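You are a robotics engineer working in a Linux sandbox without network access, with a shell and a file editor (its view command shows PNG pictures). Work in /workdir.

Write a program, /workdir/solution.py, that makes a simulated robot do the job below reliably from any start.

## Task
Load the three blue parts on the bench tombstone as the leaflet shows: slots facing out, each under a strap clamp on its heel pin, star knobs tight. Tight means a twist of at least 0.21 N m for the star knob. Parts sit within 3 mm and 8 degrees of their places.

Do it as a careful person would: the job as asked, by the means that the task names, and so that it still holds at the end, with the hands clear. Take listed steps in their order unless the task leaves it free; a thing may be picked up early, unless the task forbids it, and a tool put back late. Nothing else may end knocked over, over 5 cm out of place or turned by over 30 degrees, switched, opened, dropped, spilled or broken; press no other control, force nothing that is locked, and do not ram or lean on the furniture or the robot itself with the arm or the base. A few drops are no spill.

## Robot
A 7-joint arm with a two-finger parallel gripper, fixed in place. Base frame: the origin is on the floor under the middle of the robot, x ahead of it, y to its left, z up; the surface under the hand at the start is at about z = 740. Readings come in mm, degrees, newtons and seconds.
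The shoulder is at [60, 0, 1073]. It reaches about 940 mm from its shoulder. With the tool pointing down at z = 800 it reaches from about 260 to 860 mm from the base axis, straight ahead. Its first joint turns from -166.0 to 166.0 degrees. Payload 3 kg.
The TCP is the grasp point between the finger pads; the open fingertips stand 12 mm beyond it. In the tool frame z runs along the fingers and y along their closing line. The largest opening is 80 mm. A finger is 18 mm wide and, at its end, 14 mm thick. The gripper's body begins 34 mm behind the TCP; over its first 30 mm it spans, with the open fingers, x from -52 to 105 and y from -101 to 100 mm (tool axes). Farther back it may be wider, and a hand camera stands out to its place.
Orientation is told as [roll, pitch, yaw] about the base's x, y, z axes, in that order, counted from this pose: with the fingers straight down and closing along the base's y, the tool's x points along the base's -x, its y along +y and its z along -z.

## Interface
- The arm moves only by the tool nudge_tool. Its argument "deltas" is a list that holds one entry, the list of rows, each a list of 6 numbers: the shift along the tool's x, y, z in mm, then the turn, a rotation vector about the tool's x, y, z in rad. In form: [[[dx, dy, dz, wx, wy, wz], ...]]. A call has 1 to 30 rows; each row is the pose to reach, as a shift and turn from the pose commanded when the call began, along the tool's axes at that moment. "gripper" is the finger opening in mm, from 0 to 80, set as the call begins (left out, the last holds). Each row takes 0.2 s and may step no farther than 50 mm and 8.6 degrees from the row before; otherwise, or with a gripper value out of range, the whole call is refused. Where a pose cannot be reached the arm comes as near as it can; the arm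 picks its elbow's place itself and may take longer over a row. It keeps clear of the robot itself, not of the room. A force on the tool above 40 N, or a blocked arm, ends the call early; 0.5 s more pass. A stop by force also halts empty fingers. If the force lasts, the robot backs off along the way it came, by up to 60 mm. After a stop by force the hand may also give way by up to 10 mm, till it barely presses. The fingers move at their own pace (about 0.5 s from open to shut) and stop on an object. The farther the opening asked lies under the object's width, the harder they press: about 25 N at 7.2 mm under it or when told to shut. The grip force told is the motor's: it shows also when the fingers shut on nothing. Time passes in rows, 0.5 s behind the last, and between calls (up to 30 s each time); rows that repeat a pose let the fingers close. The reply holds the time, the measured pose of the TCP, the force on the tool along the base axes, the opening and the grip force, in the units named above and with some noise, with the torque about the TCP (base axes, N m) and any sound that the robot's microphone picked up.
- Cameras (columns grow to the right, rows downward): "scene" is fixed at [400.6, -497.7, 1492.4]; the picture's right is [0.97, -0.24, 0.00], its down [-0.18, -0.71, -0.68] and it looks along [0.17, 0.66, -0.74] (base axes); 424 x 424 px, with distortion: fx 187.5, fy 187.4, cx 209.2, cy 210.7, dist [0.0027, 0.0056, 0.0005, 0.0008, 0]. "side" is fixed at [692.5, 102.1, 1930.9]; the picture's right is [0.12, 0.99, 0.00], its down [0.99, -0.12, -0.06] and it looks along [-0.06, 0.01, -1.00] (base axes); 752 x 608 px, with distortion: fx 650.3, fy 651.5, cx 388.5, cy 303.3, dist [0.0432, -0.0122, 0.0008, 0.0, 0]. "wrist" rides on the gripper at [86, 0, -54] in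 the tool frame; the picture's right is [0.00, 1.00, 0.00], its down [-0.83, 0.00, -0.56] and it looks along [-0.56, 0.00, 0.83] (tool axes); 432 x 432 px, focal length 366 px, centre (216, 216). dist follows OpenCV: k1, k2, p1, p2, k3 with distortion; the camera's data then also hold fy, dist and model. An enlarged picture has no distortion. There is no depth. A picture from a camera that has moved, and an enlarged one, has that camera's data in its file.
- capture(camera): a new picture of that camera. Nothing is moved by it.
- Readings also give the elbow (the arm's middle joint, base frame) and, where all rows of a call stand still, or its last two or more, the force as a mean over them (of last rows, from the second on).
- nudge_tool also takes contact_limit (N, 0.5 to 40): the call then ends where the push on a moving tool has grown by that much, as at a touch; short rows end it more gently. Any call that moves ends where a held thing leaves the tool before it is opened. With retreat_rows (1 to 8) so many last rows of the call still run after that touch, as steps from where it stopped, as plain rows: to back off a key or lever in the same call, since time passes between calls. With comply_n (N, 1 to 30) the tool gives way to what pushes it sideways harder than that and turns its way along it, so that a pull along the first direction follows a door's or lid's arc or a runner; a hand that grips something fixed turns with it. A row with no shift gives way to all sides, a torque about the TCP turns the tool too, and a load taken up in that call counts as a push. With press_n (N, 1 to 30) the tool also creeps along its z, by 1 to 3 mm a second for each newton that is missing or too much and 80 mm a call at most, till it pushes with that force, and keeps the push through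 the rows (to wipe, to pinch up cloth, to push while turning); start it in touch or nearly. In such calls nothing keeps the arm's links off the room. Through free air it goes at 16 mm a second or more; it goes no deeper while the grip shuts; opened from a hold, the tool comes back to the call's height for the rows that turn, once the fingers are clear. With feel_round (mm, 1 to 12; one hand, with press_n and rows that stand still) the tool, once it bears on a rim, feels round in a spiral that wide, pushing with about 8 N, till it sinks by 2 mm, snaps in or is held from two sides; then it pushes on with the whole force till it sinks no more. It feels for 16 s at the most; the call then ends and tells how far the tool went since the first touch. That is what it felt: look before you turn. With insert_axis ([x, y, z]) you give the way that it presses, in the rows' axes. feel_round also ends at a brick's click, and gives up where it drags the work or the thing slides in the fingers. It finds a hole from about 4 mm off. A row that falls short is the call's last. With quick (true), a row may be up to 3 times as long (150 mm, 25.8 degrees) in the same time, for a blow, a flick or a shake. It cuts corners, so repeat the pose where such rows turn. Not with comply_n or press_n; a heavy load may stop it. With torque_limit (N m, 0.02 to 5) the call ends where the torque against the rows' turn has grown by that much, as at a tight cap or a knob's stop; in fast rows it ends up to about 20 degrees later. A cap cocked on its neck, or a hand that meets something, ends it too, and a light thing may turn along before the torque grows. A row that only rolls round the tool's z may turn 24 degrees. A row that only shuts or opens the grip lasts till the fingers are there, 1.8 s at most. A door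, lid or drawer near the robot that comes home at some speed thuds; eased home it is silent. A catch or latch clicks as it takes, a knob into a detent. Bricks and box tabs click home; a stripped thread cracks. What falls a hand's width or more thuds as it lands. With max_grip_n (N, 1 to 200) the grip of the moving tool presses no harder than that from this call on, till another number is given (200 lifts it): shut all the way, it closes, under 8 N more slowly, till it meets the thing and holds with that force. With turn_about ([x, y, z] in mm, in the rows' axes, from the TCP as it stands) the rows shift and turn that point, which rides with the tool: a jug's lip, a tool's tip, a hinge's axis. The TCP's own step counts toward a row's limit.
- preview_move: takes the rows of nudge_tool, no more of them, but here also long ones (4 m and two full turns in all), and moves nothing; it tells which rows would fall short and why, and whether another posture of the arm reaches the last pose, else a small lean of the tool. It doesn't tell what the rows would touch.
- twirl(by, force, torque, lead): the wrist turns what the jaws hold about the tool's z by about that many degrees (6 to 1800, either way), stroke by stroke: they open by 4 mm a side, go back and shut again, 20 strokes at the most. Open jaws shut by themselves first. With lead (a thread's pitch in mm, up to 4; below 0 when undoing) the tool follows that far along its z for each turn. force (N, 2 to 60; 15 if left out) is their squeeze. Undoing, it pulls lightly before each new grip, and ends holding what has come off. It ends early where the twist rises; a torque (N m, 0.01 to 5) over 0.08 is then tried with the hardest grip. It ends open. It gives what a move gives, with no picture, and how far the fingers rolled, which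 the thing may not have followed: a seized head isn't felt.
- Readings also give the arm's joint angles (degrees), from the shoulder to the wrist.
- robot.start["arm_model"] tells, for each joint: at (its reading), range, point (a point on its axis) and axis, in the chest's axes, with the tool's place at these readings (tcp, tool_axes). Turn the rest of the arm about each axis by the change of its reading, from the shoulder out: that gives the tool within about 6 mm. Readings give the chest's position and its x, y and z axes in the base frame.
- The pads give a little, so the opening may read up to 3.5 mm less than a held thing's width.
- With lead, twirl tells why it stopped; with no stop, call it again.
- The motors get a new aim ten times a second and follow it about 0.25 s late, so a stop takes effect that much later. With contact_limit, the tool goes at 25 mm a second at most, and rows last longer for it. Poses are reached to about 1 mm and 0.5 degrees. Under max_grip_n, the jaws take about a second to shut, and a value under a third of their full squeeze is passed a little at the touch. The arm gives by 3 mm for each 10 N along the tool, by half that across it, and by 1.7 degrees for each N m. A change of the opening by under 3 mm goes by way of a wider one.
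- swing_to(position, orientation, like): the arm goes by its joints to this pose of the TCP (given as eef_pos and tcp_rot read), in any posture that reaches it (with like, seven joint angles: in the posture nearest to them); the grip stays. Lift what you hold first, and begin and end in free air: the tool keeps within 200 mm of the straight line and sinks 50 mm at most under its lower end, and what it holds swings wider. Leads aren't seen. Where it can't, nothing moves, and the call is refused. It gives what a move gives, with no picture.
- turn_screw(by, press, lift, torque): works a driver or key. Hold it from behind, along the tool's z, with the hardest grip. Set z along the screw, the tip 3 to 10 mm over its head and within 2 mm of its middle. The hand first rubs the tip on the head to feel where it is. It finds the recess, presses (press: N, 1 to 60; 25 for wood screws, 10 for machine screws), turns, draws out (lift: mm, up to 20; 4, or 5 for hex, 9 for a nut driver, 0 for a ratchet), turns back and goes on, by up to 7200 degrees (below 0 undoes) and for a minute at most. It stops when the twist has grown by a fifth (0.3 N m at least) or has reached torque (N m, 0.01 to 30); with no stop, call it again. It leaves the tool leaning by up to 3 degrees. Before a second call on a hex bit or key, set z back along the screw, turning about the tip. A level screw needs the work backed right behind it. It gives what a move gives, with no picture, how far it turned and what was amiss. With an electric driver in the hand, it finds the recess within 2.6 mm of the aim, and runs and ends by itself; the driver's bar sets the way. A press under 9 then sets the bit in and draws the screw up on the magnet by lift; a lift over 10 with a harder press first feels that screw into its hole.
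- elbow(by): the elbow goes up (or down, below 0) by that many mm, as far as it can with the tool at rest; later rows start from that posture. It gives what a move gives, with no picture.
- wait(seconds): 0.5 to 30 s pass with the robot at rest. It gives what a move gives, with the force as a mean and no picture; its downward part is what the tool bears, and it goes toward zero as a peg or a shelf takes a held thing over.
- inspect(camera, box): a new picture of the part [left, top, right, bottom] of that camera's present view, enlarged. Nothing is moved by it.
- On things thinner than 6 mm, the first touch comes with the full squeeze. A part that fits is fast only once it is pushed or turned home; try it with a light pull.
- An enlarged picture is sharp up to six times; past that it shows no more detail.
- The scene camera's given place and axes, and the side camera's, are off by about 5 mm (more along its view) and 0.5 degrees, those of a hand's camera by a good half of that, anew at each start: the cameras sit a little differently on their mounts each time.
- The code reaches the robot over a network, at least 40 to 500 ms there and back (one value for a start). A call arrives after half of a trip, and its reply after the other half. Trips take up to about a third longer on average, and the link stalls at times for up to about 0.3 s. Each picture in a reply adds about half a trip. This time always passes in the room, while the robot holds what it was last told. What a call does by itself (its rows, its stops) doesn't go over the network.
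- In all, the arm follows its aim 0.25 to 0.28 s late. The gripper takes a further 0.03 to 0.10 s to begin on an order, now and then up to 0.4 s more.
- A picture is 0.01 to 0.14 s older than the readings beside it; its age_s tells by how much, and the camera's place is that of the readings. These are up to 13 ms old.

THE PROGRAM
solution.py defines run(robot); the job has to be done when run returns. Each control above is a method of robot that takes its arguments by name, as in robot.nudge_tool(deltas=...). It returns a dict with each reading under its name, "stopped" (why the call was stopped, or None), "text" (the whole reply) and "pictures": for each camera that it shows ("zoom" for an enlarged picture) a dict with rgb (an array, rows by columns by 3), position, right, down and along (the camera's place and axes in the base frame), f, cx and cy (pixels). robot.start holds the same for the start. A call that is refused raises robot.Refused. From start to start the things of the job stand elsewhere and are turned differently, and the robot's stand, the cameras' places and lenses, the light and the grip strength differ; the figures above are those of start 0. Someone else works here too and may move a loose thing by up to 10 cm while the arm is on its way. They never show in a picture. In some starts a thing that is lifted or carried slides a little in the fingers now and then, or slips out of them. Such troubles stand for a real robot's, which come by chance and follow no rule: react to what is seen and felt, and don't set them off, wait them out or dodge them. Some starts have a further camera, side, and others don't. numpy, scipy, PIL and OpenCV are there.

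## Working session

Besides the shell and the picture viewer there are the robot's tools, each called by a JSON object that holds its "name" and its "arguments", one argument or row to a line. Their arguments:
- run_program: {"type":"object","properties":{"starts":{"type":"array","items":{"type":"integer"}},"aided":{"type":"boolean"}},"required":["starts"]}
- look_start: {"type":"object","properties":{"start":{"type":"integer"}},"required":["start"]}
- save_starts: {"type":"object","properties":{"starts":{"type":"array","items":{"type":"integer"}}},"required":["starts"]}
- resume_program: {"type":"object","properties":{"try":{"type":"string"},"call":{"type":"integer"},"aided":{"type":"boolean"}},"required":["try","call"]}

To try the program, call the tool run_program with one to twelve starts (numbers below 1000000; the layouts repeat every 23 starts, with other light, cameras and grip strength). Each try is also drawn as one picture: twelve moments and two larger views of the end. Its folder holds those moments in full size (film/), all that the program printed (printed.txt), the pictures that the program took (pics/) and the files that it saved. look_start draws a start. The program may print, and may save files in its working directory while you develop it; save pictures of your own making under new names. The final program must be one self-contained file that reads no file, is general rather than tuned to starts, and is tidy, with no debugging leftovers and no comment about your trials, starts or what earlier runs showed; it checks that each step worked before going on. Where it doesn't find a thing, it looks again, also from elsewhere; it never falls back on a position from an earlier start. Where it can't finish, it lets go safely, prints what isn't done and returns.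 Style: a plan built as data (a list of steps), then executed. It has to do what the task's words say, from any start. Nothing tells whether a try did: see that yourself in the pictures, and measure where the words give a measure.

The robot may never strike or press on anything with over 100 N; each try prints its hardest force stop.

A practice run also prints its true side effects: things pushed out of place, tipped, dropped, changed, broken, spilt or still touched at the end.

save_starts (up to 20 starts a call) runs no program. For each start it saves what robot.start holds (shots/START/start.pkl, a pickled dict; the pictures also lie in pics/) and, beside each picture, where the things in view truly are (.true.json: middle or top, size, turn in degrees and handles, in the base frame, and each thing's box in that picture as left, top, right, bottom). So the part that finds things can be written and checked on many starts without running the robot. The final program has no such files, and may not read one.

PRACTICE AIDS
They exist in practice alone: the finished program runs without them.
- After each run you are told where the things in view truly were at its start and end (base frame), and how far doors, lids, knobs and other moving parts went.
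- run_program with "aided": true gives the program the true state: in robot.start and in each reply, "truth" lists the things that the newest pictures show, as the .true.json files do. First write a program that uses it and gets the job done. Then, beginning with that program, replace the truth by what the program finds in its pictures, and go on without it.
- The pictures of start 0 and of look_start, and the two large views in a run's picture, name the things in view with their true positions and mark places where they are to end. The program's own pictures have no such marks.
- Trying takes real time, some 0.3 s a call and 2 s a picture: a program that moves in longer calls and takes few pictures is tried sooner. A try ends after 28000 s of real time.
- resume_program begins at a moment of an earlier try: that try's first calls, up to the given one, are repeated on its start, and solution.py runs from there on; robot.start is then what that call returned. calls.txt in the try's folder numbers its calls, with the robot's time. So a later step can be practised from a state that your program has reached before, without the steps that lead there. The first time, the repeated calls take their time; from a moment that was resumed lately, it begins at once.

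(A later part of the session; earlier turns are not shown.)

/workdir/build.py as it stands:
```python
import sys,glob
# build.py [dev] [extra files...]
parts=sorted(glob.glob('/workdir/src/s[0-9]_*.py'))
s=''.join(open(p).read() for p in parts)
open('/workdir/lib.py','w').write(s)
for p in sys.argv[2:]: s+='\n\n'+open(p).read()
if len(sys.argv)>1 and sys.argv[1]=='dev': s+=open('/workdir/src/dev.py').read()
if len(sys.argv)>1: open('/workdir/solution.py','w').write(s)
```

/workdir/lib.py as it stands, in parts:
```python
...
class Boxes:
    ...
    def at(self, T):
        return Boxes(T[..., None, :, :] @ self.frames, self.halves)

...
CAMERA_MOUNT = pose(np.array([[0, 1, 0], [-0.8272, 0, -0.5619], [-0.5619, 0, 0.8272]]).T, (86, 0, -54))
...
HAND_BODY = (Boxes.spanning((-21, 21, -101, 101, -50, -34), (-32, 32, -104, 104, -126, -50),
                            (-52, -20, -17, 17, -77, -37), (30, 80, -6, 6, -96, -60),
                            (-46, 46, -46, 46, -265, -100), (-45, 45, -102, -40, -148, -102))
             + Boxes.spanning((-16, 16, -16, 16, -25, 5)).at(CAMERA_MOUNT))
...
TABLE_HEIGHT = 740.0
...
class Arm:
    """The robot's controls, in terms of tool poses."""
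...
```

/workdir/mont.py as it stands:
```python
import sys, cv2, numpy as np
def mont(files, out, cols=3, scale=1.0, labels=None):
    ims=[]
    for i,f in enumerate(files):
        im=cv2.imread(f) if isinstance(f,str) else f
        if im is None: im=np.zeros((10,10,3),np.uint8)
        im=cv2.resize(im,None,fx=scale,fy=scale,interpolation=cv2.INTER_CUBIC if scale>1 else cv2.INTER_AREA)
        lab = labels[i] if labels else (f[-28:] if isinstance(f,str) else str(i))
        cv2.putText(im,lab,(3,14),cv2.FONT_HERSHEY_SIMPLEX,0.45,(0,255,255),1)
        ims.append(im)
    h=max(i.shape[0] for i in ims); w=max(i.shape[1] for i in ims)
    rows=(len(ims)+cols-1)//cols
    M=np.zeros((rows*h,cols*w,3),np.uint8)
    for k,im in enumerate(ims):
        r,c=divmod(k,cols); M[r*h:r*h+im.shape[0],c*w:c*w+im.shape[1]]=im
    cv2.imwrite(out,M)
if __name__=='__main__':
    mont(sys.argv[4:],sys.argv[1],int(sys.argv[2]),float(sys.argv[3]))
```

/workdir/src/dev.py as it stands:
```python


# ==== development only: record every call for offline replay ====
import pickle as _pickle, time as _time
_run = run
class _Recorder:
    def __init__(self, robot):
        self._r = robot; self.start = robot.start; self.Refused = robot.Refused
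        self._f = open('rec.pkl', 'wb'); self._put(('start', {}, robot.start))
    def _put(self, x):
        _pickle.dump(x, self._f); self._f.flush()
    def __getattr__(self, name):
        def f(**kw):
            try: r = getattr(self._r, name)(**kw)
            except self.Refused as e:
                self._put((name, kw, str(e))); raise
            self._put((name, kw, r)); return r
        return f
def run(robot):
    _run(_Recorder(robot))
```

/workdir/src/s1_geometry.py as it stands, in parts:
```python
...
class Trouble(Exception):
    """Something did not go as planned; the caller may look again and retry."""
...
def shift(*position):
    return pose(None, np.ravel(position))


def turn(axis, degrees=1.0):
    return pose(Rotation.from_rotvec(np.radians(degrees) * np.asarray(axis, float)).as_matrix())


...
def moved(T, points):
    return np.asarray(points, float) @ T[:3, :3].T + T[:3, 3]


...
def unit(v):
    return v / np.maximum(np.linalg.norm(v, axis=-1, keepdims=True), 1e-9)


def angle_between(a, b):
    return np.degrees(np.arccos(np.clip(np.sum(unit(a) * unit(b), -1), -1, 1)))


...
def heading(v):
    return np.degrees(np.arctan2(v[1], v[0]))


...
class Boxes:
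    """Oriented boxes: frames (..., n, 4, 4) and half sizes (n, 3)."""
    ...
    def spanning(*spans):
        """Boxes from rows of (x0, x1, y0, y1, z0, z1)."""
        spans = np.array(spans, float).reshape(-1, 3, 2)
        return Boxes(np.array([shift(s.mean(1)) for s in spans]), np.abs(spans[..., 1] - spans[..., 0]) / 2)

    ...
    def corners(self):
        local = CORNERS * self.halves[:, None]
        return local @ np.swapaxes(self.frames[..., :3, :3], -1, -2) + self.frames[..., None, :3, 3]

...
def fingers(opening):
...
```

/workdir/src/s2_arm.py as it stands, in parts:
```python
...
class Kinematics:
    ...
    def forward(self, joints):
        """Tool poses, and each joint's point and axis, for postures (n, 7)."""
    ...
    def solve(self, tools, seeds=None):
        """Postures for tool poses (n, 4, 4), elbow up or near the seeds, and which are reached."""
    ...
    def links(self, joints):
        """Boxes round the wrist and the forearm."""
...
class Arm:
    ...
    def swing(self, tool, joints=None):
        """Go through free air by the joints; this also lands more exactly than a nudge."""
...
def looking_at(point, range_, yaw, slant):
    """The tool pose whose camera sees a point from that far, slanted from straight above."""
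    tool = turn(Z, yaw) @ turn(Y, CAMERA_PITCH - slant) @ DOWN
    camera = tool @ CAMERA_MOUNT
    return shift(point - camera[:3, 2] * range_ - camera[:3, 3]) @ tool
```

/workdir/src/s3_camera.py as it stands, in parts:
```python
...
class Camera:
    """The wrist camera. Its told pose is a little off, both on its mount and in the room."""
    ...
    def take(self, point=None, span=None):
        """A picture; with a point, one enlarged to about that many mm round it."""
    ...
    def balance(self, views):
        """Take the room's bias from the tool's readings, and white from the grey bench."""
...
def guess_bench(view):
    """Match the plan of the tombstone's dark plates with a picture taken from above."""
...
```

```bash
cd /workdir && python3 -c "
import pickle,json,numpy as np
for n in list(range(0,30,1)):
    s=pickle.load(open(f'shots/{n}/start.pkl','rb'))
    print(n,s['eef_pos'],s['tcp_rot'],s['chest position'],list(s['pictures']),round(s['pictures']['wrist']['f']),s['pictures']['wrist']['rgb'].shape[0])
"; python3 mont.py v/a.png 6 0.55 $(for n in $(seq 0 22); do echo shots/$n/pics/000_wrist.png; done)
```

```text
0 [360.5, 391.4, 1126.9] [0.0, 0.0, 0.0] [-0.0, -0.1, 1073.1] ['scene', 'wrist', 'side'] 366 432
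1 [399.0, -88.7, 1072.2] [0.0, 0.0, 0.0] [0.0, -0.1, 1073.0] ['scene', 'wrist', 'side'] 366 432
2 [509.5, -6.2, 1081.8] [0.0, 0.0, 0.0] [-0.1, 0.1, 1073.0] ['scene', 'wrist', 'side'] 366 432
3 [473.4, -43.7, 1119.5] [0.0, 0.0, 0.0] [0.0, 0.2, 1072.9] ['scene', 'wrist', 'side'] 366 432
4 [531.1, -72.5, 1098.2] [0.0, 0.0, 0.0] [-0.0, 0.0, 1073.0] ['scene', 'wrist', 'side'] 366 432
5 [339.1, -163.0, 1106.4] [0.0, 0.0, 0.0] [0.0, -0.0, 1072.9] ['scene', 'wrist', 'side'] 366 432
6 [413.4, 96.0, 1118.8] [0.0, 0.0, 0.0] [0.0, -0.1, 1072.9] ['scene', 'wrist', 'side'] 366 432
7 [410.3, 319.8, 1088.8] [0.0, 0.0, 0.0] [-0.3, 0.1, 1073.2] ['scene', 'wrist', 'side'] 366 432
8 [528.2, -4.1, 1085.1] [0.0, 0.0, 0.1] [0.1, -0.1, 1072.7] ['scene', 'wrist', 'side'] 366 432
9 [386.7, 138.1, 1069.3] [0.0, 0.0, 0.0] [-0.1, 0.1, 1073.0] ['scene', 'wrist', 'side'] 366 432
10 [436.5, -37.2, 1156.8] [0.0, 0.0, 0.0] [0.0, -0.1, 1073.0] ['scene', 'wrist', 'side'] 366 432
11 [363.4, 225.3, 1101.9] [0.0, 0.0, 0.0] [-0.1, -0.2, 1072.9] ['scene', 'wrist', 'side'] 366 432
12 [510.9, -161.0, 1075.1] [0.0, 0.0, 0.0] [-0.0, 0.0, 1073.1] ['scene', 'wrist', 'side'] 366 432
13 [473.3, -187.5, 1088.8] [0.0, 0.0, 0.0] [0.2, 0.1, 1072.8] ['scene', 'wrist', 'side'] 366 432
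14 [417.2, 32.2, 1165.5] [0.0, 0.0, 0.0] [0.1, -0.0, 1073.0] ['scene', 'wrist', 'side'] 366 432
15 [546.7, 10.8, 1162.8] [0.0, 0.0, 0.0] [-0.1, 0.1, 1072.8] ['scene', 'wrist', 'side'] 366 432
16 [544.3, -126.0, 1123.6] [0.0, 0.0, 0.0] [0.1, 0.1, 1072.9] ['scene', 'wrist', 'side'] 366 432
17 [531.4, 152.6, 1153.9] [0.0, 0.0, 0.0] [0.0, 0.1, 1073.0] ['scene', 'wrist', 'side'] 366 432
18 [266.9, 380.9, 1150.0] [0.0, 0.0, 0.0] [-0.0, 0.1, 1072.9] ['scene', 'wrist', 'side'] 366 432
19 [433.7, 217.3, 1083.1] [0.0, 0.0, 0.0] [-0.0, -0.1, 1073.0] ['scene', 'wrist', 'side'] 366 432
20 [437.3, -86.3, 1119.4] [0.0, 0.0, 0.0] [0.2, -0.1, 1073.1] ['scene', 'wrist', 'side'] 366 432
21 [271.4, 402.1, 1146.8] [0.0, 0.0, 0.0] [0.1, 0.1, 1073.1] ['scene', 'wrist', 'side'] 366 432
22 [413.6, -181.8, 1110.6] [0.0, 0.0, 0.0] [-0.1, -0.1, 1073.1] ['scene', 'wrist', 'side'] 366 432
23 [479.0, 205.3, 1103.9] [0.0, 0.0, 0.0] [0.1, -0.0, 1073.1] ['scene', 'wrist', 'side'] 366 432
24 [361.1, 220.1, 1145.1] [0.0, 0.0, 0.0] [-0.1, -0.0, 1072.9] ['scene', 'wrist', 'side'] 366 432
25 [417.1, 13.9, 1162.7] [0.0, 0.0, 0.0] [-0.1, -0.1, 1073.1] ['scene', 'wrist', 'side'] 366 432
26 [353.0, 174.2, 1171.4] [0.0, 0.0, 0.0] [-0.1, -0.1, 1073.1] ['scene', 'wrist', 'side'] 366 432
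27 [464.6, -131.7, 1099.8] [0.0, 0.0, 0.0] [-0.1, -0.1, 1072.9] ['scene', 'wrist', 'side'] 366 432
28 [359.6, 269.4, 1114.3] [0.0, 0.0, 0.0] [-0.1, -0.1, 1072.9] ['scene', 'wrist', 'side'] 366 432
29 [479.9, -24.6, 1154.2] [0.0, 0.0, 0.0] [-0.1, -0.1, 1072.9] ['scene', 'wrist', 'side'] 366 432
```

View /workdir/v/a.png

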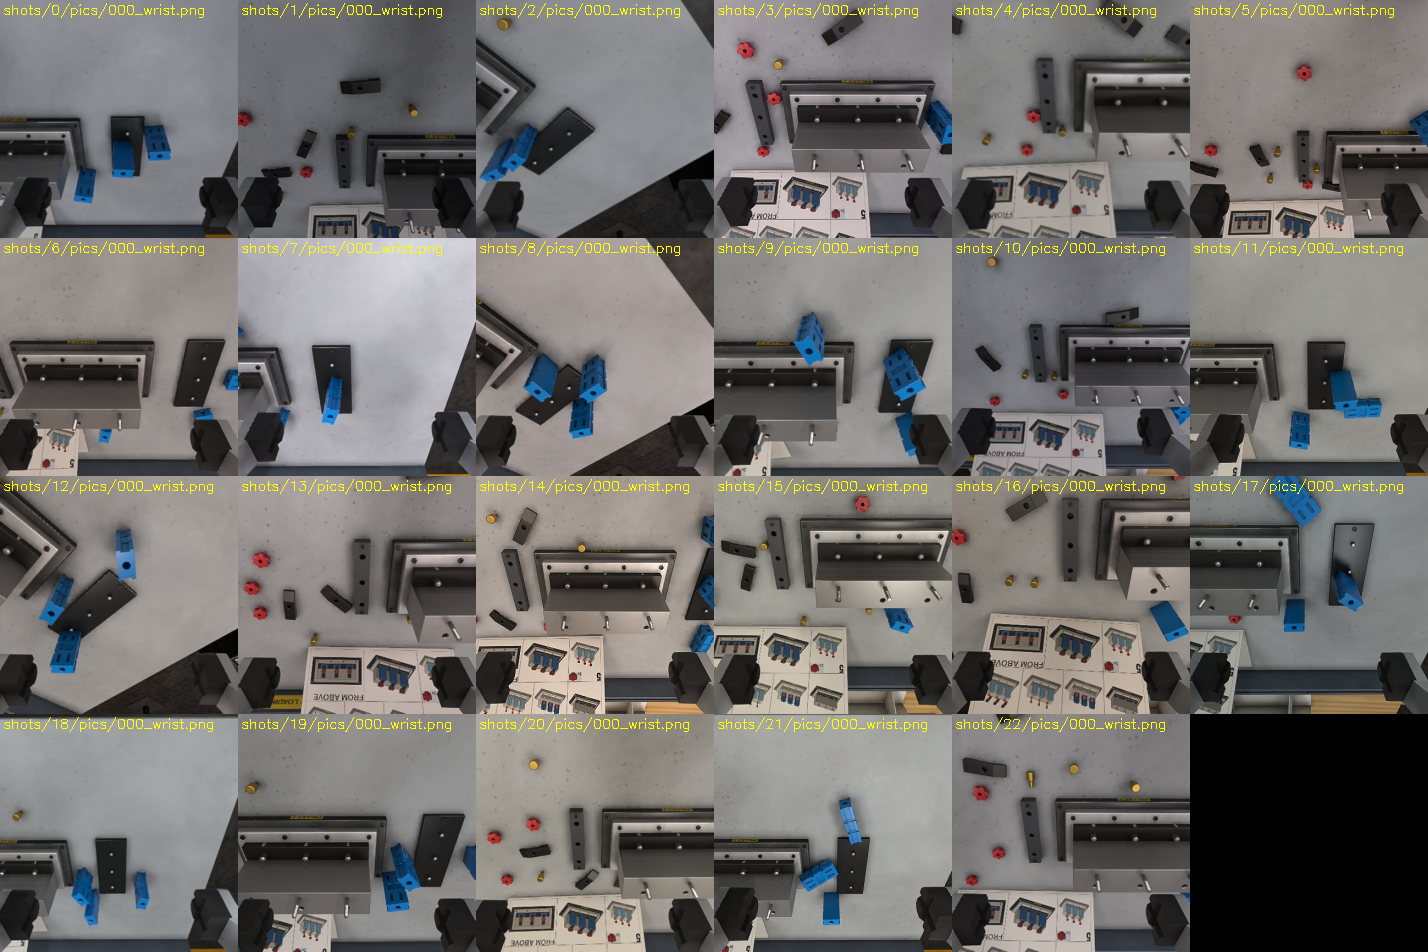

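```bash
cd /workdir
cat > src/s5_pilot.py <<'EOF'


# ---------------------------------------------------------------- ways through free air

class Pilot:
    """Takes the arm through free air, along ways checked against the scene."""

    CRUISING_HEIGHT = TABLE_HEIGHT + 250
    BERTH = 22.0

    def __init__(self, arm, scene):
        self.arm, self.scene, self.kinematics = arm, scene, arm.kinematics
        self.load = Boxes()

    def hand(self):
        return HAND_BODY + fingers(self.arm.opening) + self.load

    def gaps(self, joints):
        body = self.hand().at(self.kinematics.forward(joints)[0]) + self.kinematics.links(joints)
        return body.gaps(self.scene.obstacles()).min(1)

    def free(self, start, end):
        shares = np.linspace(0, 1, int(np.abs(end - start).max() / 2.5) + 3)[:, None]
        gaps = self.gaps(start + shares * (end - start))
        return gaps.min() >= min(self.BERTH, gaps[0] - 1, gaps[-1] - 1)

    def raised(self, joints, extra):
        """A posture above the given one with the hand at cruising height, drawn in if need be."""
        tool = self.kinematics.forward(joints[None])[0][0]
        rise = max(self.CRUISING_HEIGHT + extra - self.hand().at(tool).corners()[..., 2].min(), 0)
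        inward = unit((self.kinematics.shoulder - tool[:3, 3]) * [1, 1, 0])
        tools = np.array([shift(rise * Z + way * inward) @ tool for way in range(0, 250, 30)])
        postures, reached = self.kinematics.solve(tools, joints)
        return postures[np.argmax(reached)]

    def go(self, tool, joints):
        """Swing to a tool pose, over the top of whatever is in the way."""
        start = self.arm.joints
        routes = [[]]
        for extra in (0, 70, 140):
            first, last = self.raised(start, extra), self.raised(joints, extra)
            routes += [[first], [last], [first, last], [first, self.raised((first + last) / 2, extra + 40), last]]
        for route in routes:
            legs = list(zip([start] + route, route + [joints]))
            if all(self.free(*leg) for leg in legs):
                break
        else:
            raise Trouble("no free way")
        postures = [begin + share * (end - begin) for begin, end in legs
                    for share in np.linspace(0, 1, int(np.abs(end - begin).max() / 100) + 2)[1:]]
        for posture in postures[:-1]:
            self.arm.swing(self.kinematics.forward(posture[None])[0][0], posture)
        self.arm.swing(tool, joints)

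    def viewpoints(self, point, range_, slants):
        """Tool poses, postures and lines of sight from which a point can be seen."""
        tools = np.array([looking_at(point, range_, yaw, slant) for yaw in range(0, 360, 20) for slant in slants])
        joints, reached = self.kinematics.solve(tools)
        tools, joints = tools[reached], joints[reached]
        clear = self.gaps(joints) > self.BERTH + 8
        return tools[clear], joints[clear], (tools[clear] @ CAMERA_MOUNT)[:, :3, 2]

    def effort(self, joints):
        return np.abs((joints - self.arm.joints) * [1, 1, 1, 1, 0.5, 0.5, 0.3]).max(-1)

    def face(self, point, range_, sight):
        """Aim the camera at a point, as nearly as possible along a line of sight."""
        for nearer in (1.0, 0.85, 0.7):
            tools, joints, sights = self.viewpoints(point, range_ * nearer, (-30, -15, 0, 15, 30, 42))
            if len(tools):
                best = np.argmin(angle_between(sights, sight) + 0.08 * self.effort(joints))
                return self.go(tools[best], joints[best])
        raise Trouble("no place to look from")
EOF
cat > p_survey.py <<'EOF'
class S0:
    def obstacles(self): return Boxes.spanning((-2000,2000,-2000,2000,0,1010))
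def run(robot):
    arm=Arm(robot); cam=Camera(arm); P=Pilot(arm,S0())
    best=None; V=[]
    for bearing in (0,-40,40,-80,80):
        P.face(moved(turn(Z,bearing),[650,60,740]),560,-Z)
        v=cam.take(); cam.balance([v]); s,b=guess_bench(v)
        print('bearing',bearing,round(s,2),b[:3,3].round(),round(heading(b[:3,0])))
        if s>0.27: break
    D=lambda x,y: b[:3,:3]@unit(np.array([x,y,-1.]))
    for x,y in ((0,0),(0.3,-0.5),(0.6,0),(0.3,0.5),(-0.3,0)):
        P.face(moved(b,[20,0,100]),400,D(x,y)); cam.take()
    for x,y in ((110,330),(110,40),(110,-220),(110,-480),(-130,-480),(-130,-220),(-130,40),(-130,330)):
        P.face(moved(b,[x,y,0]),520,-Z); cam.take()
    print(arm.reading['clock'])
EOF
python3 build.py dev p_survey.py
```

```text
(no output)
```

{"name": "run_program", "arguments": {
  "starts": [0,2]
}}

```text
start 0: the program ran to its end; ended at 32 s after 30 calls; force stops 0; side effects: none; picture: runs/011_start0/film.png
truly, at the start (base frame, mm): blue part middle [780.0, 286.0, 792.0], turned -103.0 degrees; heel pin middle [759.0, -91.0, 757.0], turned -56.0 degrees; strap clamp middle [505.0, 1.0, 748.0], turned 7.0 degrees; blue part middle [611.0, 483.0, 792.0], turned -86.0 degrees; heel pin middle [541.0, -400.0, 757.0], turned 15.0 degrees; strap clamp middle [404.0, -79.0, 748.0], turned -110.0 degrees; blue part middle [658.0, 397.0, 804.0], turned 86.0 degrees; heel pin middle [724.0, -172.0, 757.0], turned 29.0 degrees; strap clamp middle [755.0, -279.0, 748.0], turned 22.0 degrees; star knob middle [820.0, -163.0, 750.0], turned -80.0 degrees; star knob middle [831.0, -280.0, 750.0], turned -17.0 degrees; star knob middle [448.0, -176.0, 750.0], turned -90.0 degrees
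truly, at the end (base frame, mm): blue part middle [780.0, 286.0, 792.0], turned -103.0 degrees; heel pin middle [759.0, -91.0, 757.0], turned -56.0 degrees; strap clamp middle [505.0, 1.0, 748.0], turned 7.0 degrees; blue part middle [611.0, 483.0, 792.0], turned -86.0 degrees; heel pin middle [541.0, -400.0, 757.0], turned 15.0 degrees; strap clamp middle [404.0, -79.0, 748.0], turned -110.0 degrees; blue part middle [658.0, 397.0, 804.0], turned 86.0 degrees; heel pin middle [724.0, -172.0, 757.0], turned 29.0 degrees; strap clamp middle [755.0, -279.0, 748.0], turned 22.0 degrees; star knob middle [820.0, -163.0, 750.0], turned -80.0 degrees; star knob middle [831.0, -280.0, 750.0], turned -17.0 degrees; star knob middle [448.0, -176.0, 750.0], turned -90.0 degrees
bearing 0 0.38 [644. 100. 740.] 0
32.3

start 2: the program ran to its end; ended at 33 s after 29 calls; force stops 0; side effects: none; picture: runs/011_start2/film.png
truly, at the start (base frame, mm): blue part middle [726.0, -373.0, 792.0], turned 159.0 degrees; heel pin middle [481.0, -161.0, 757.0], turned 31.0 degrees; strap clamp middle [199.0, -617.0, 748.0], turned -85.0 degrees; blue part middle [732.0, -177.0, 792.0], turned -44.0 degrees; heel pin middle [424.0, -718.0, 757.0], turned 101.0 degrees; strap clamp middle [175.0, -497.0, 748.0], turned 52.0 degrees; blue part middle [775.0, -235.0, 792.0], turned 122.0 degrees; heel pin middle [663.0, -355.0, 757.0], turned 97.0 degrees; strap clamp middle [338.0, -619.0, 748.0], turned -145.0 degrees; star knob middle [249.0, -677.0, 750.0], turned -38.0 degrees; star knob middle [463.0, -609.0, 750.0], turned -69.0 degrees; star knob middle [614.0, -420.0, 750.0], turned 38.0 degrees
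truly, at the end (base frame, mm): blue part middle [726.0, -373.0, 792.0], turned 159.0 degrees; heel pin middle [481.0, -161.0, 757.0], turned 31.0 degrees; strap clamp middle [199.0, -617.0, 748.0], turned -85.0 degrees; blue part middle [732.0, -177.0, 792.0], turned -44.0 degrees; heel pin middle [424.0, -718.0, 757.0], turned 101.0 degrees; strap clamp middle [175.0, -497.0, 748.0], turned 52.0 degrees; blue part middle [775.0, -235.0, 792.0], turned 122.0 degrees; heel pin middle [663.0, -355.0, 757.0], turned 97.0 degrees; strap clamp middle [338.0, -619.0, 748.0], turned -145.0 degrees; star knob middle [249.0, -677.0, 750.0], turned -38.0 degrees; star knob middle [463.0, -609.0, 750.0], turned -69.0 degrees; star knob middle [614.0, -420.0, 750.0], turned 38.0 degrees
bearing 0 0.36 [ 545. -316.  740.] -42
33.2
```

```bash
cd /workdir && cat > rec.py <<'EOF'
import pickle,glob
def load(d):
    out=[]
    with open(d+'/rec.pkl','rb') as f:
        while True:
            try: out.append(pickle.load(f))
            except EOFError: break
    return out
def pics(d):
    """(picture, last reading) pairs"""
    R=load(d); last=R[0][2]; out=[]
    for n,kw,r in R[1:]:
        if isinstance(r,str): continue
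        if n in('capture','inspect'): out.append((r['pictures']['wrist' if n=='capture' else 'zoom'],last))
        elif 'eef_pos' in r: last=r
    return R[0][2],out
EOF
python3 -c "
from rec import *; from mont import mont
s,P=pics('runs/011_start2')
mont([p['rgb'][...,::-1].copy() for p,_ in P],'v/a.png',5,0.7)"
```

```text
(no output)
```

View /workdir/v/a.png

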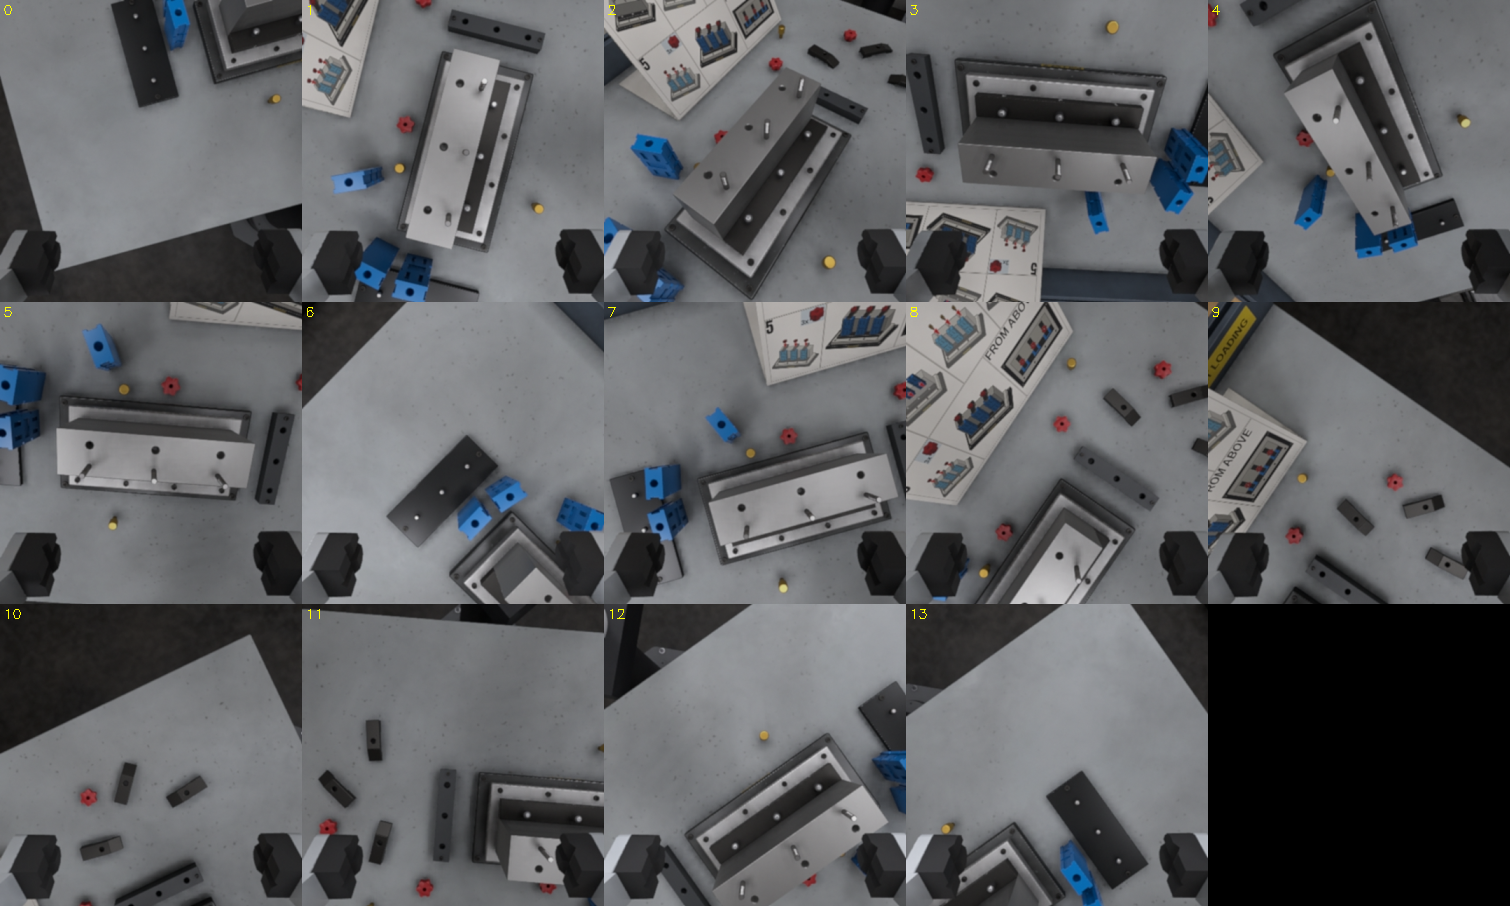

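{"name": "run_program", "arguments": {
  "starts": [1,3,4,5,6,7,8,9,10,11,12]
}}

```text
start 1: the program ran to its end; ended at 36 s after 29 calls; force stops 0; side effects: none; picture: runs/012_start1/film.png
truly, at the start (base frame, mm): blue part middle [879.0, 345.0, 792.0], turned 102.0 degrees; heel pin middle [850.0, -321.0, 757.0], turned 117.0 degrees; strap clamp middle [490.0, -83.0, 748.0], turned 6.0 degrees; blue part middle [616.0, 387.0, 804.0], turned -31.0 degrees; heel pin middle [600.0, -103.0, 757.0], turned -148.0 degrees; strap clamp middle [753.0, -315.0, 748.0], turned 7.0 degrees; blue part middle [707.0, 449.0, 804.0], turned 122.0 degrees; heel pin middle [539.0, 29.0, 757.0], turned -158.0 degrees; strap clamp middle [648.0, -216.0, 748.0], turned -116.0 degrees; star knob middle [744.0, -229.0, 750.0], turned -24.0 degrees; star knob middle [816.0, 96.0, 750.0], turned -130.0 degrees; star knob middle [567.0, -346.0, 750.0], turned -49.0 degrees
truly, at the end (base frame, mm): blue part middle [879.0, 345.0, 792.0], turned 102.0 degrees; heel pin middle [850.0, -321.0, 757.0], turned 117.0 degrees; strap clamp middle [490.0, -83.0, 748.0], turned 6.0 degrees; blue part middle [616.0, 387.0, 804.0], turned -31.0 degrees; heel pin middle [600.0, -103.0, 757.0], turned -148.0 degrees; strap clamp middle [753.0, -315.0, 748.0], turned 7.0 degrees; blue part middle [707.0, 449.0, 804.0], turned 122.0 degrees; heel pin middle [539.0, 29.0, 757.0], turned -158.0 degrees; strap clamp middle [648.0, -216.0, 748.0], turned -116.0 degrees; star knob middle [744.0, -229.0, 750.0], turned -24.0 degrees; star knob middle [816.0, 96.0, 750.0], turned -130.0 degrees; star knob middle [567.0, -346.0, 750.0], turned -49.0 degrees
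bearing 0 0.38 [699. 108. 740.] 0
35.6

start 3: the program ran to its end; ended at 31 s after 29 calls; force stops 0; side effects: none; picture: runs/012_start3/film.png
truly, at the start (base frame, mm): blue part middle [666.0, 388.0, 792.0], turned 1.0 degrees; heel pin middle [497.0, -427.0, 757.0], turned -110.0 degrees; strap clamp middle [688.0, -345.0, 748.0], turned 48.0 degrees; blue part middle [650.0, 203.0, 792.0], turned 5.0 degrees; heel pin middle [526.0, -159.0, 757.0], turned 118.0 degrees; strap clamp middle [459.0, -28.0, 748.0], turned 34.0 degrees; blue part middle [478.0, 299.0, 766.0], turned -76.0 degrees; heel pin middle [767.0, 55.0, 757.0], turned -63.0 degrees; strap clamp middle [735.0, -461.0, 748.0], turned 80.0 degrees; star knob middle [782.0, -244.0, 750.0], turned 122.0 degrees; star knob middle [499.0, -224.0, 750.0], turned 97.0 degrees; star knob middle [611.0, -184.0, 750.0], turned -133.0 degrees
truly, at the end (base frame, mm): blue part middle [666.0, 388.0, 792.0], turned 1.0 degrees; heel pin middle [497.0, -427.0, 757.0], turned -110.0 degrees; strap clamp middle [688.0, -345.0, 748.0], turned 48.0 degrees; blue part middle [650.0, 203.0, 792.0], turned 5.0 degrees; heel pin middle [526.0, -159.0, 757.0], turned 118.0 degrees; strap clamp middle [459.0, -28.0, 748.0], turned 34.0 degrees; blue part middle [478.0, 299.0, 766.0], turned -76.0 degrees; heel pin middle [767.0, 55.0, 757.0], turned -63.0 degrees; strap clamp middle [735.0, -461.0, 748.0], turned 80.0 degrees; star knob middle [782.0, -244.0, 750.0], turned 122.0 degrees; star knob middle [499.0, -224.0, 750.0], turned 97.0 degrees; star knob middle [611.0, -184.0, 750.0], turned -133.0 degrees
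bearing 0 0.45 [645.  11. 740.] 0
30.9

start 4: the program ran to its end; ended at 37 s after 29 calls; force stops 0; side effects: none; picture: runs/012_start4/film.png
truly, at the start (base frame, mm): blue part middle [753.0, 539.0, 766.0], turned 80.0 degrees; heel pin middle [744.0, -93.0, 757.0], turned -112.0 degrees; strap clamp middle [534.0, 151.0, 748.0], turned -25.0 degrees; blue part middle [514.0, 238.0, 792.0], turned -55.0 degrees; heel pin middle [773.0, -284.0, 757.0], turned 163.0 degrees; strap clamp middle [496.0, 21.0, 748.0], turned 147.0 degrees; blue part middle [828.0, 369.0, 792.0], turned 33.0 degrees; heel pin middle [814.0, 61.0, 757.0], turned 30.0 degrees; strap clamp middle [495.0, -316.0, 748.0], turned -26.0 degrees; star knob middle [814.0, -189.0, 750.0], turned 120.0 degrees; star knob middle [795.0, 1.0, 750.0], turned 51.0 degrees; star knob middle [705.0, -160.0, 750.0], turned 52.0 degrees
truly, at the end (base frame, mm): blue part middle [753.0, 539.0, 766.0], turned 80.0 degrees; heel pin middle [744.0, -93.0, 757.0], turned -112.0 degrees; strap clamp middle [534.0, 151.0, 748.0], turned -25.0 degrees; blue part middle [514.0, 238.0, 792.0], turned -55.0 degrees; heel pin middle [773.0, -284.0, 757.0], turned 163.0 degrees; strap clamp middle [496.0, 21.0, 748.0], turned 147.0 degrees; blue part middle [828.0, 369.0, 792.0], turned 33.0 degrees; heel pin middle [814.0, 61.0, 757.0], turned 30.0 degrees; strap clamp middle [495.0, -316.0, 748.0], turned -26.0 degrees; star knob middle [814.0, -189.0, 750.0], turned 120.0 degrees; star knob middle [795.0, 1.0, 750.0], turned 51.0 degrees; star knob middle [705.0, -160.0, 750.0], turned 52.0 degrees
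bearing 0 0.35 [649. 109. 740.] 0
36.2

start 5: the program ran to its end; ended at 43 s after 29 calls; force stops 0; side effects: none; picture: runs/012_start5/film.png
truly, at the start (base frame, mm): blue part middle [504.0, 333.0, 792.0], turned -63.0 degrees; heel pin middle [628.0, -245.0, 757.0], turned 104.0 degrees; strap clamp middle [709.0, -472.0, 748.0], turned -24.0 degrees; blue part middle [534.0, 122.0, 792.0], turned -47.0 degrees; heel pin middle [692.0, -138.0, 757.0], turned -175.0 degrees; strap clamp middle [658.0, -298.0, 748.0], turned 105.0 degrees; blue part middle [582.0, 300.0, 792.0], turned -179.0 degrees; heel pin middle [735.0, -275.0, 757.0], turned -7.0 degrees; strap clamp middle [790.0, -75.0, 748.0], turned 163.0 degrees; star knob middle [407.0, -170.0, 750.0], turned -55.0 degrees; star knob middle [627.0, -425.0, 750.0], turned -12.0 degrees; star knob middle [772.0, -164.0, 750.0], turned -6.0 degrees
truly, at the end (base frame, mm): blue part middle [504.0, 333.0, 792.0], turned -63.0 degrees; heel pin middle [628.0, -245.0, 757.0], turned 104.0 degrees; strap clamp middle [709.0, -472.0, 748.0], turned -24.0 degrees; blue part middle [534.0, 122.0, 792.0], turned -47.0 degrees; heel pin middle [692.0, -138.0, 757.0], turned -175.0 degrees; strap clamp middle [658.0, -298.0, 748.0], turned 105.0 degrees; blue part middle [582.0, 300.0, 792.0], turned -179.0 degrees; heel pin middle [735.0, -275.0, 757.0], turned -7.0 degrees; strap clamp middle [790.0, -75.0, 748.0], turned 163.0 degrees; star knob middle [407.0, -170.0, 750.0], turned -55.0 degrees; star knob middle [627.0, -425.0, 750.0], turned -12.0 degrees; star knob middle [772.0, -164.0, 750.0], turned -6.0 degrees
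bearing 0 0.35 [645.  59. 740.] 0
42.3

start 6: the program ran to its end; ended at 42 s after 29 calls; force stops 0; side effects: none; picture: runs/012_start6/film.png
truly, at the start (base frame, mm): blue part middle [867.0, 374.0, 754.0], turned 108.0 degrees; heel pin middle [513.0, -359.0, 757.0], turned 166.0 degrees; strap clamp middle [634.0, -337.0, 748.0], turned -161.0 degrees; blue part middle [686.0, 445.0, 754.0], turned -1.0 degrees; heel pin middle [813.0, -264.0, 757.0], turned 69.0 degrees; strap clamp middle [523.0, -263.0, 748.0], turned 143.0 degrees; blue part middle [813.0, 61.0, 792.0], turned 168.0 degrees; heel pin middle [585.0, -422.0, 757.0], turned -179.0 degrees; strap clamp middle [421.0, -322.0, 748.0], turned -132.0 degrees; star knob middle [634.0, -530.0, 750.0], turned -27.0 degrees; star knob middle [759.0, -334.0, 750.0], turned -43.0 degrees; star knob middle [719.0, -422.0, 750.0], turned 51.0 degrees
truly, at the end (base frame, mm): blue part middle [867.0, 374.0, 754.0], turned 108.0 degrees; heel pin middle [513.0, -359.0, 757.0], turned 166.0 degrees; strap clamp middle [634.0, -337.0, 748.0], turned -161.0 degrees; blue part middle [686.0, 445.0, 754.0], turned -1.0 degrees; heel pin middle [813.0, -264.0, 757.0], turned 69.0 degrees; strap clamp middle [523.0, -263.0, 748.0], turned 143.0 degrees; blue part middle [813.0, 61.0, 792.0], turned 168.0 degrees; heel pin middle [585.0, -422.0, 757.0], turned -179.0 degrees; strap clamp middle [421.0, -322.0, 748.0], turned -132.0 degrees; star knob middle [634.0, -530.0, 750.0], turned -27.0 degrees; star knob middle [759.0, -334.0, 750.0], turned -43.0 degrees; star knob middle [719.0, -422.0, 750.0], turned 51.0 degrees
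bearing 0 0.55 [645.   8. 740.] 0
41.9

start 7: the program ran to its end; ended at 47 s after 31 calls; force stops 0; side effects: none; picture: runs/012_start7/film.png
truly, at the start (base frame, mm): blue part middle [680.0, 261.0, 804.0], turned -18.0 degrees; heel pin middle [613.0, -533.0, 757.0], turned 25.0 degrees; strap clamp middle [703.0, -390.0, 748.0], turned 47.0 degrees; blue part middle [518.0, 40.0, 792.0], turned -138.0 degrees; heel pin middle [810.0, -236.0, 757.0], turned -142.0 degrees; strap clamp middle [449.0, -177.0, 748.0], turned 22.0 degrees; blue part middle [805.0, 95.0, 792.0], turned 144.0 degrees; heel pin middle [675.0, -553.0, 757.0], turned -118.0 degrees; strap clamp middle [790.0, -465.0, 748.0], turned -83.0 degrees; star knob middle [539.0, -384.0, 750.0], turned 52.0 degrees; star knob middle [645.0, -480.0, 750.0], turned -78.0 degrees; star knob middle [802.0, -403.0, 750.0], turned 89.0 degrees
truly, at the end (base frame, mm): blue part middle [680.0, 261.0, 804.0], turned -18.0 degrees; heel pin middle [613.0, -533.0, 757.0], turned 25.0 degrees; strap clamp middle [703.0, -390.0, 748.0], turned 47.0 degrees; blue part middle [518.0, 40.0, 792.0], turned -138.0 degrees; heel pin middle [810.0, -236.0, 757.0], turned -142.0 degrees; strap clamp middle [449.0, -177.0, 748.0], turned 22.0 degrees; blue part middle [805.0, 95.0, 792.0], turned 144.0 degrees; heel pin middle [675.0, -553.0, 757.0], turned -118.0 degrees; strap clamp middle [790.0, -465.0, 748.0], turned -83.0 degrees; star knob middle [539.0, -384.0, 750.0], turned 52.0 degrees; star knob middle [645.0, -480.0, 750.0], turned -78.0 degrees; star knob middle [802.0, -403.0, 750.0], turned 89.0 degrees
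bearing 0 0.48 [648. -39. 740.] 0
46.5

start 8: the program ran to its end; ended at 44 s after 29 calls; force stops 0; side effects: none; picture: runs/012_start8/film.png
truly, at the start (base frame, mm): blue part middle [727.0, -120.0, 792.0], turned 38.0 degrees; heel pin middle [795.0, -344.0, 757.0], turned -93.0 degrees; strap clamp middle [541.0, -584.0, 748.0], turned 57.0 degrees; blue part middle [862.0, -37.0, 792.0], turned -71.0 degrees; heel pin middle [580.0, -552.0, 757.0], turned -65.0 degrees; strap clamp middle [359.0, -582.0, 748.0], turned 38.0 degrees; blue part middle [730.0, -7.0, 792.0], turned -48.0 degrees; heel pin middle [749.0, -370.0, 757.0], turned 53.0 degrees; strap clamp middle [358.0, -464.0, 748.0], turned 175.0 degrees; star knob middle [682.0, -458.0, 750.0], turned 94.0 degrees; star knob middle [322.0, -718.0, 750.0], turned 101.0 degrees; star knob middle [336.0, -347.0, 750.0], turned -76.0 degrees
truly, at the end (base frame, mm): blue part middle [727.0, -120.0, 792.0], turned 38.0 degrees; heel pin middle [795.0, -344.0, 757.0], turned -93.0 degrees; strap clamp middle [541.0, -584.0, 748.0], turned 57.0 degrees; blue part middle [862.0, -37.0, 792.0], turned -71.0 degrees; heel pin middle [580.0, -552.0, 757.0], turned -65.0 degrees; strap clamp middle [359.0, -582.0, 748.0], turned 38.0 degrees; blue part middle [730.0, -7.0, 792.0], turned -48.0 degrees; heel pin middle [749.0, -370.0, 757.0], turned 53.0 degrees; strap clamp middle [358.0, -464.0, 748.0], turned 175.0 degrees; star knob middle [682.0, -458.0, 750.0], turned 94.0 degrees; star knob middle [322.0, -718.0, 750.0], turned 101.0 degrees; star knob middle [336.0, -347.0, 750.0], turned -76.0 degrees
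bearing 0 0.3 [ 609. -314.  740.] -42
43.5

start 9: the program ran to its end; ended at 43 s after 29 calls; force stops 0; side effects: none; picture: runs/012_start9/film.png
truly, at the start (base frame, mm): blue part middle [776.0, 348.0, 792.0], turned 127.0 degrees; heel pin middle [750.0, -520.0, 757.0], turned -50.0 degrees; strap clamp middle [470.0, -236.0, 748.0], turned 34.0 degrees; blue part middle [481.0, 98.0, 792.0], turned -155.0 degrees; heel pin middle [626.0, -255.0, 757.0], turned -108.0 degrees; strap clamp middle [481.0, -529.0, 748.0], turned -27.0 degrees; blue part middle [558.0, 279.0, 804.0], turned -49.0 degrees; heel pin middle [795.0, 142.0, 757.0], turned 31.0 degrees; strap clamp middle [539.0, -330.0, 748.0], turned 95.0 degrees; star knob middle [734.0, -211.0, 750.0], turned 139.0 degrees; star knob middle [730.0, -97.0, 750.0], turned -127.0 degrees; star knob middle [674.0, -317.0, 750.0], turned -67.0 degrees
truly, at the end (base frame, mm): blue part middle [776.0, 348.0, 792.0], turned 127.0 degrees; heel pin middle [750.0, -520.0, 757.0], turned -50.0 degrees; strap clamp middle [470.0, -236.0, 748.0], turned 34.0 degrees; blue part middle [481.0, 98.0, 792.0], turned -155.0 degrees; heel pin middle [626.0, -255.0, 757.0], turned -108.0 degrees; strap clamp middle [481.0, -529.0, 748.0], turned -27.0 degrees; blue part middle [558.0, 279.0, 804.0], turned -49.0 degrees; heel pin middle [795.0, 142.0, 757.0], turned 31.0 degrees; strap clamp middle [539.0, -330.0, 748.0], turned 95.0 degrees; star knob middle [734.0, -211.0, 750.0], turned 139.0 degrees; star knob middle [730.0, -97.0, 750.0], turned -127.0 degrees; star knob middle [674.0, -317.0, 750.0], turned -67.0 degrees
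bearing 0 0.44 [595.  12. 740.] 0
42.6

start 10: the program ran to its end; ended at 47 s after 29 calls; force stops 0; side effects: none; picture: runs/012_start10/film.png
truly, at the start (base frame, mm): blue part middle [556.0, 488.0, 792.0], turned 27.0 degrees; heel pin middle [721.0, -169.0, 757.0], turned -30.0 degrees; strap clamp middle [544.0, 92.0, 748.0], turned -170.0 degrees; blue part middle [789.0, 277.0, 792.0], turned 52.0 degrees; heel pin middle [419.0, -197.0, 757.0], turned 93.0 degrees; strap clamp middle [676.0, -271.0, 748.0], turned -61.0 degrees; blue part middle [863.0, 333.0, 766.0], turned 162.0 degrees; heel pin middle [729.0, -84.0, 757.0], turned -113.0 degrees; strap clamp middle [646.0, -437.0, 748.0], turned 95.0 degrees; star knob middle [814.0, 77.0, 750.0], turned 137.0 degrees; star knob middle [841.0, -285.0, 750.0], turned 56.0 degrees; star knob middle [810.0, -58.0, 750.0], turned 43.0 degrees
truly, at the end (base frame, mm): blue part middle [556.0, 488.0, 792.0], turned 27.0 degrees; heel pin middle [721.0, -169.0, 757.0], turned -30.0 degrees; strap clamp middle [544.0, 92.0, 748.0], turned -170.0 degrees; blue part middle [789.0, 277.0, 792.0], turned 52.0 degrees; heel pin middle [419.0, -197.0, 757.0], turned 93.0 degrees; strap clamp middle [676.0, -271.0, 748.0], turned -61.0 degrees; blue part middle [863.0, 333.0, 766.0], turned 162.0 degrees; heel pin middle [729.0, -84.0, 757.0], turned -113.0 degrees; strap clamp middle [646.0, -437.0, 748.0], turned 95.0 degrees; star knob middle [814.0, 77.0, 750.0], turned 137.0 degrees; star knob middle [841.0, -285.0, 750.0], turned 56.0 degrees; star knob middle [810.0, -58.0, 750.0], turned 43.0 degrees
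bearing 0 0.36 [653. 111. 740.] 0
46.4

start 11: the program ran to its end; ended at 44 s after 30 calls; force stops 0; side effects: none; picture: runs/012_start11/film.png
truly, at the start (base frame, mm): blue part middle [612.0, 301.0, 804.0], turned 99.0 degrees; heel pin middle [423.0, -238.0, 757.0], turned -179.0 degrees; strap clamp middle [477.0, -539.0, 748.0], turned -51.0 degrees; blue part middle [783.0, 192.0, 792.0], turned -107.0 degrees; heel pin middle [734.0, -22.0, 757.0], turned -71.0 degrees; strap clamp middle [532.0, -416.0, 748.0], turned -109.0 degrees; blue part middle [736.0, 375.0, 754.0], turned 4.0 degrees; heel pin middle [812.0, 24.0, 757.0], turned 1.0 degrees; strap clamp middle [734.0, -382.0, 748.0], turned 7.0 degrees; star knob middle [611.0, -232.0, 750.0], turned -127.0 degrees; star knob middle [398.0, -143.0, 750.0], turned 171.0 degrees; star knob middle [496.0, -178.0, 750.0], turned 98.0 degrees
truly, at the end (base frame, mm): blue part middle [612.0, 301.0, 804.0], turned 99.0 degrees; heel pin middle [423.0, -238.0, 757.0], turned -179.0 degrees; strap clamp middle [477.0, -539.0, 748.0], turned -51.0 degrees; blue part middle [783.0, 192.0, 792.0], turned -107.0 degrees; heel pin middle [734.0, -22.0, 757.0], turned -71.0 degrees; strap clamp middle [532.0, -416.0, 748.0], turned -109.0 degrees; blue part middle [736.0, 375.0, 754.0], turned 4.0 degrees; heel pin middle [812.0, 24.0, 757.0], turned 1.0 degrees; strap clamp middle [734.0, -382.0, 748.0], turned 7.0 degrees; star knob middle [611.0, -232.0, 750.0], turned -127.0 degrees; star knob middle [398.0, -143.0, 750.0], turned 171.0 degrees; star knob middle [496.0, -178.0, 750.0], turned 98.0 degrees
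bearing 0 0.53 [591. -45. 740.] 0
43.8

start 12: the program ran to its end; ended at 53 s after 32 calls; force stops 0; side effects: none; picture: runs/012_start12/film.png
truly, at the start (base frame, mm): blue part middle [663.0, -281.0, 792.0], turned 143.0 degrees; heel pin middle [412.0, -278.0, 749.0], turned 18.0 degrees; strap clamp middle [220.0, -687.0, 748.0], turned 131.0 degrees; blue part middle [565.0, -145.0, 792.0], turned 6.0 degrees; heel pin middle [97.0, -765.0, 757.0], turned -166.0 degrees; strap clamp middle [319.0, -292.0, 748.0], turned 167.0 degrees; blue part middle [811.0, -281.0, 804.0], turned -92.0 degrees; heel pin middle [207.0, -593.0, 757.0], turned 147.0 degrees; strap clamp middle [537.0, -578.0, 748.0], turned 105.0 degrees; star knob middle [329.0, -812.0, 750.0], turned -141.0 degrees; star knob middle [174.0, -767.0, 750.0], turned 127.0 degrees; star knob middle [335.0, -647.0, 750.0], turned -159.0 degrees
truly, at the end (base frame, mm): blue part middle [663.0, -281.0, 792.0], turned 143.0 degrees; heel pin middle [412.0, -278.0, 749.0], turned 18.0 degrees; strap clamp middle [220.0, -687.0, 748.0], turned 131.0 degrees; blue part middle [565.0, -145.0, 792.0], turned 6.0 degrees; heel pin middle [97.0, -765.0, 757.0], turned -166.0 degrees; strap clamp middle [319.0, -292.0, 748.0], turned 167.0 degrees; blue part middle [811.0, -281.0, 804.0], turned -92.0 degrees; heel pin middle [207.0, -593.0, 757.0], turned 147.0 degrees; strap clamp middle [537.0, -578.0, 748.0], turned 105.0 degrees; star knob middle [329.0, -812.0, 750.0], turned -141.0 degrees; star knob middle [174.0, -767.0, 750.0], turned 127.0 degrees; star knob middle [335.0, -647.0, 750.0], turned -159.0 degrees
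bearing 0 0.29 [664. -18. 740.] -60
52.2
```

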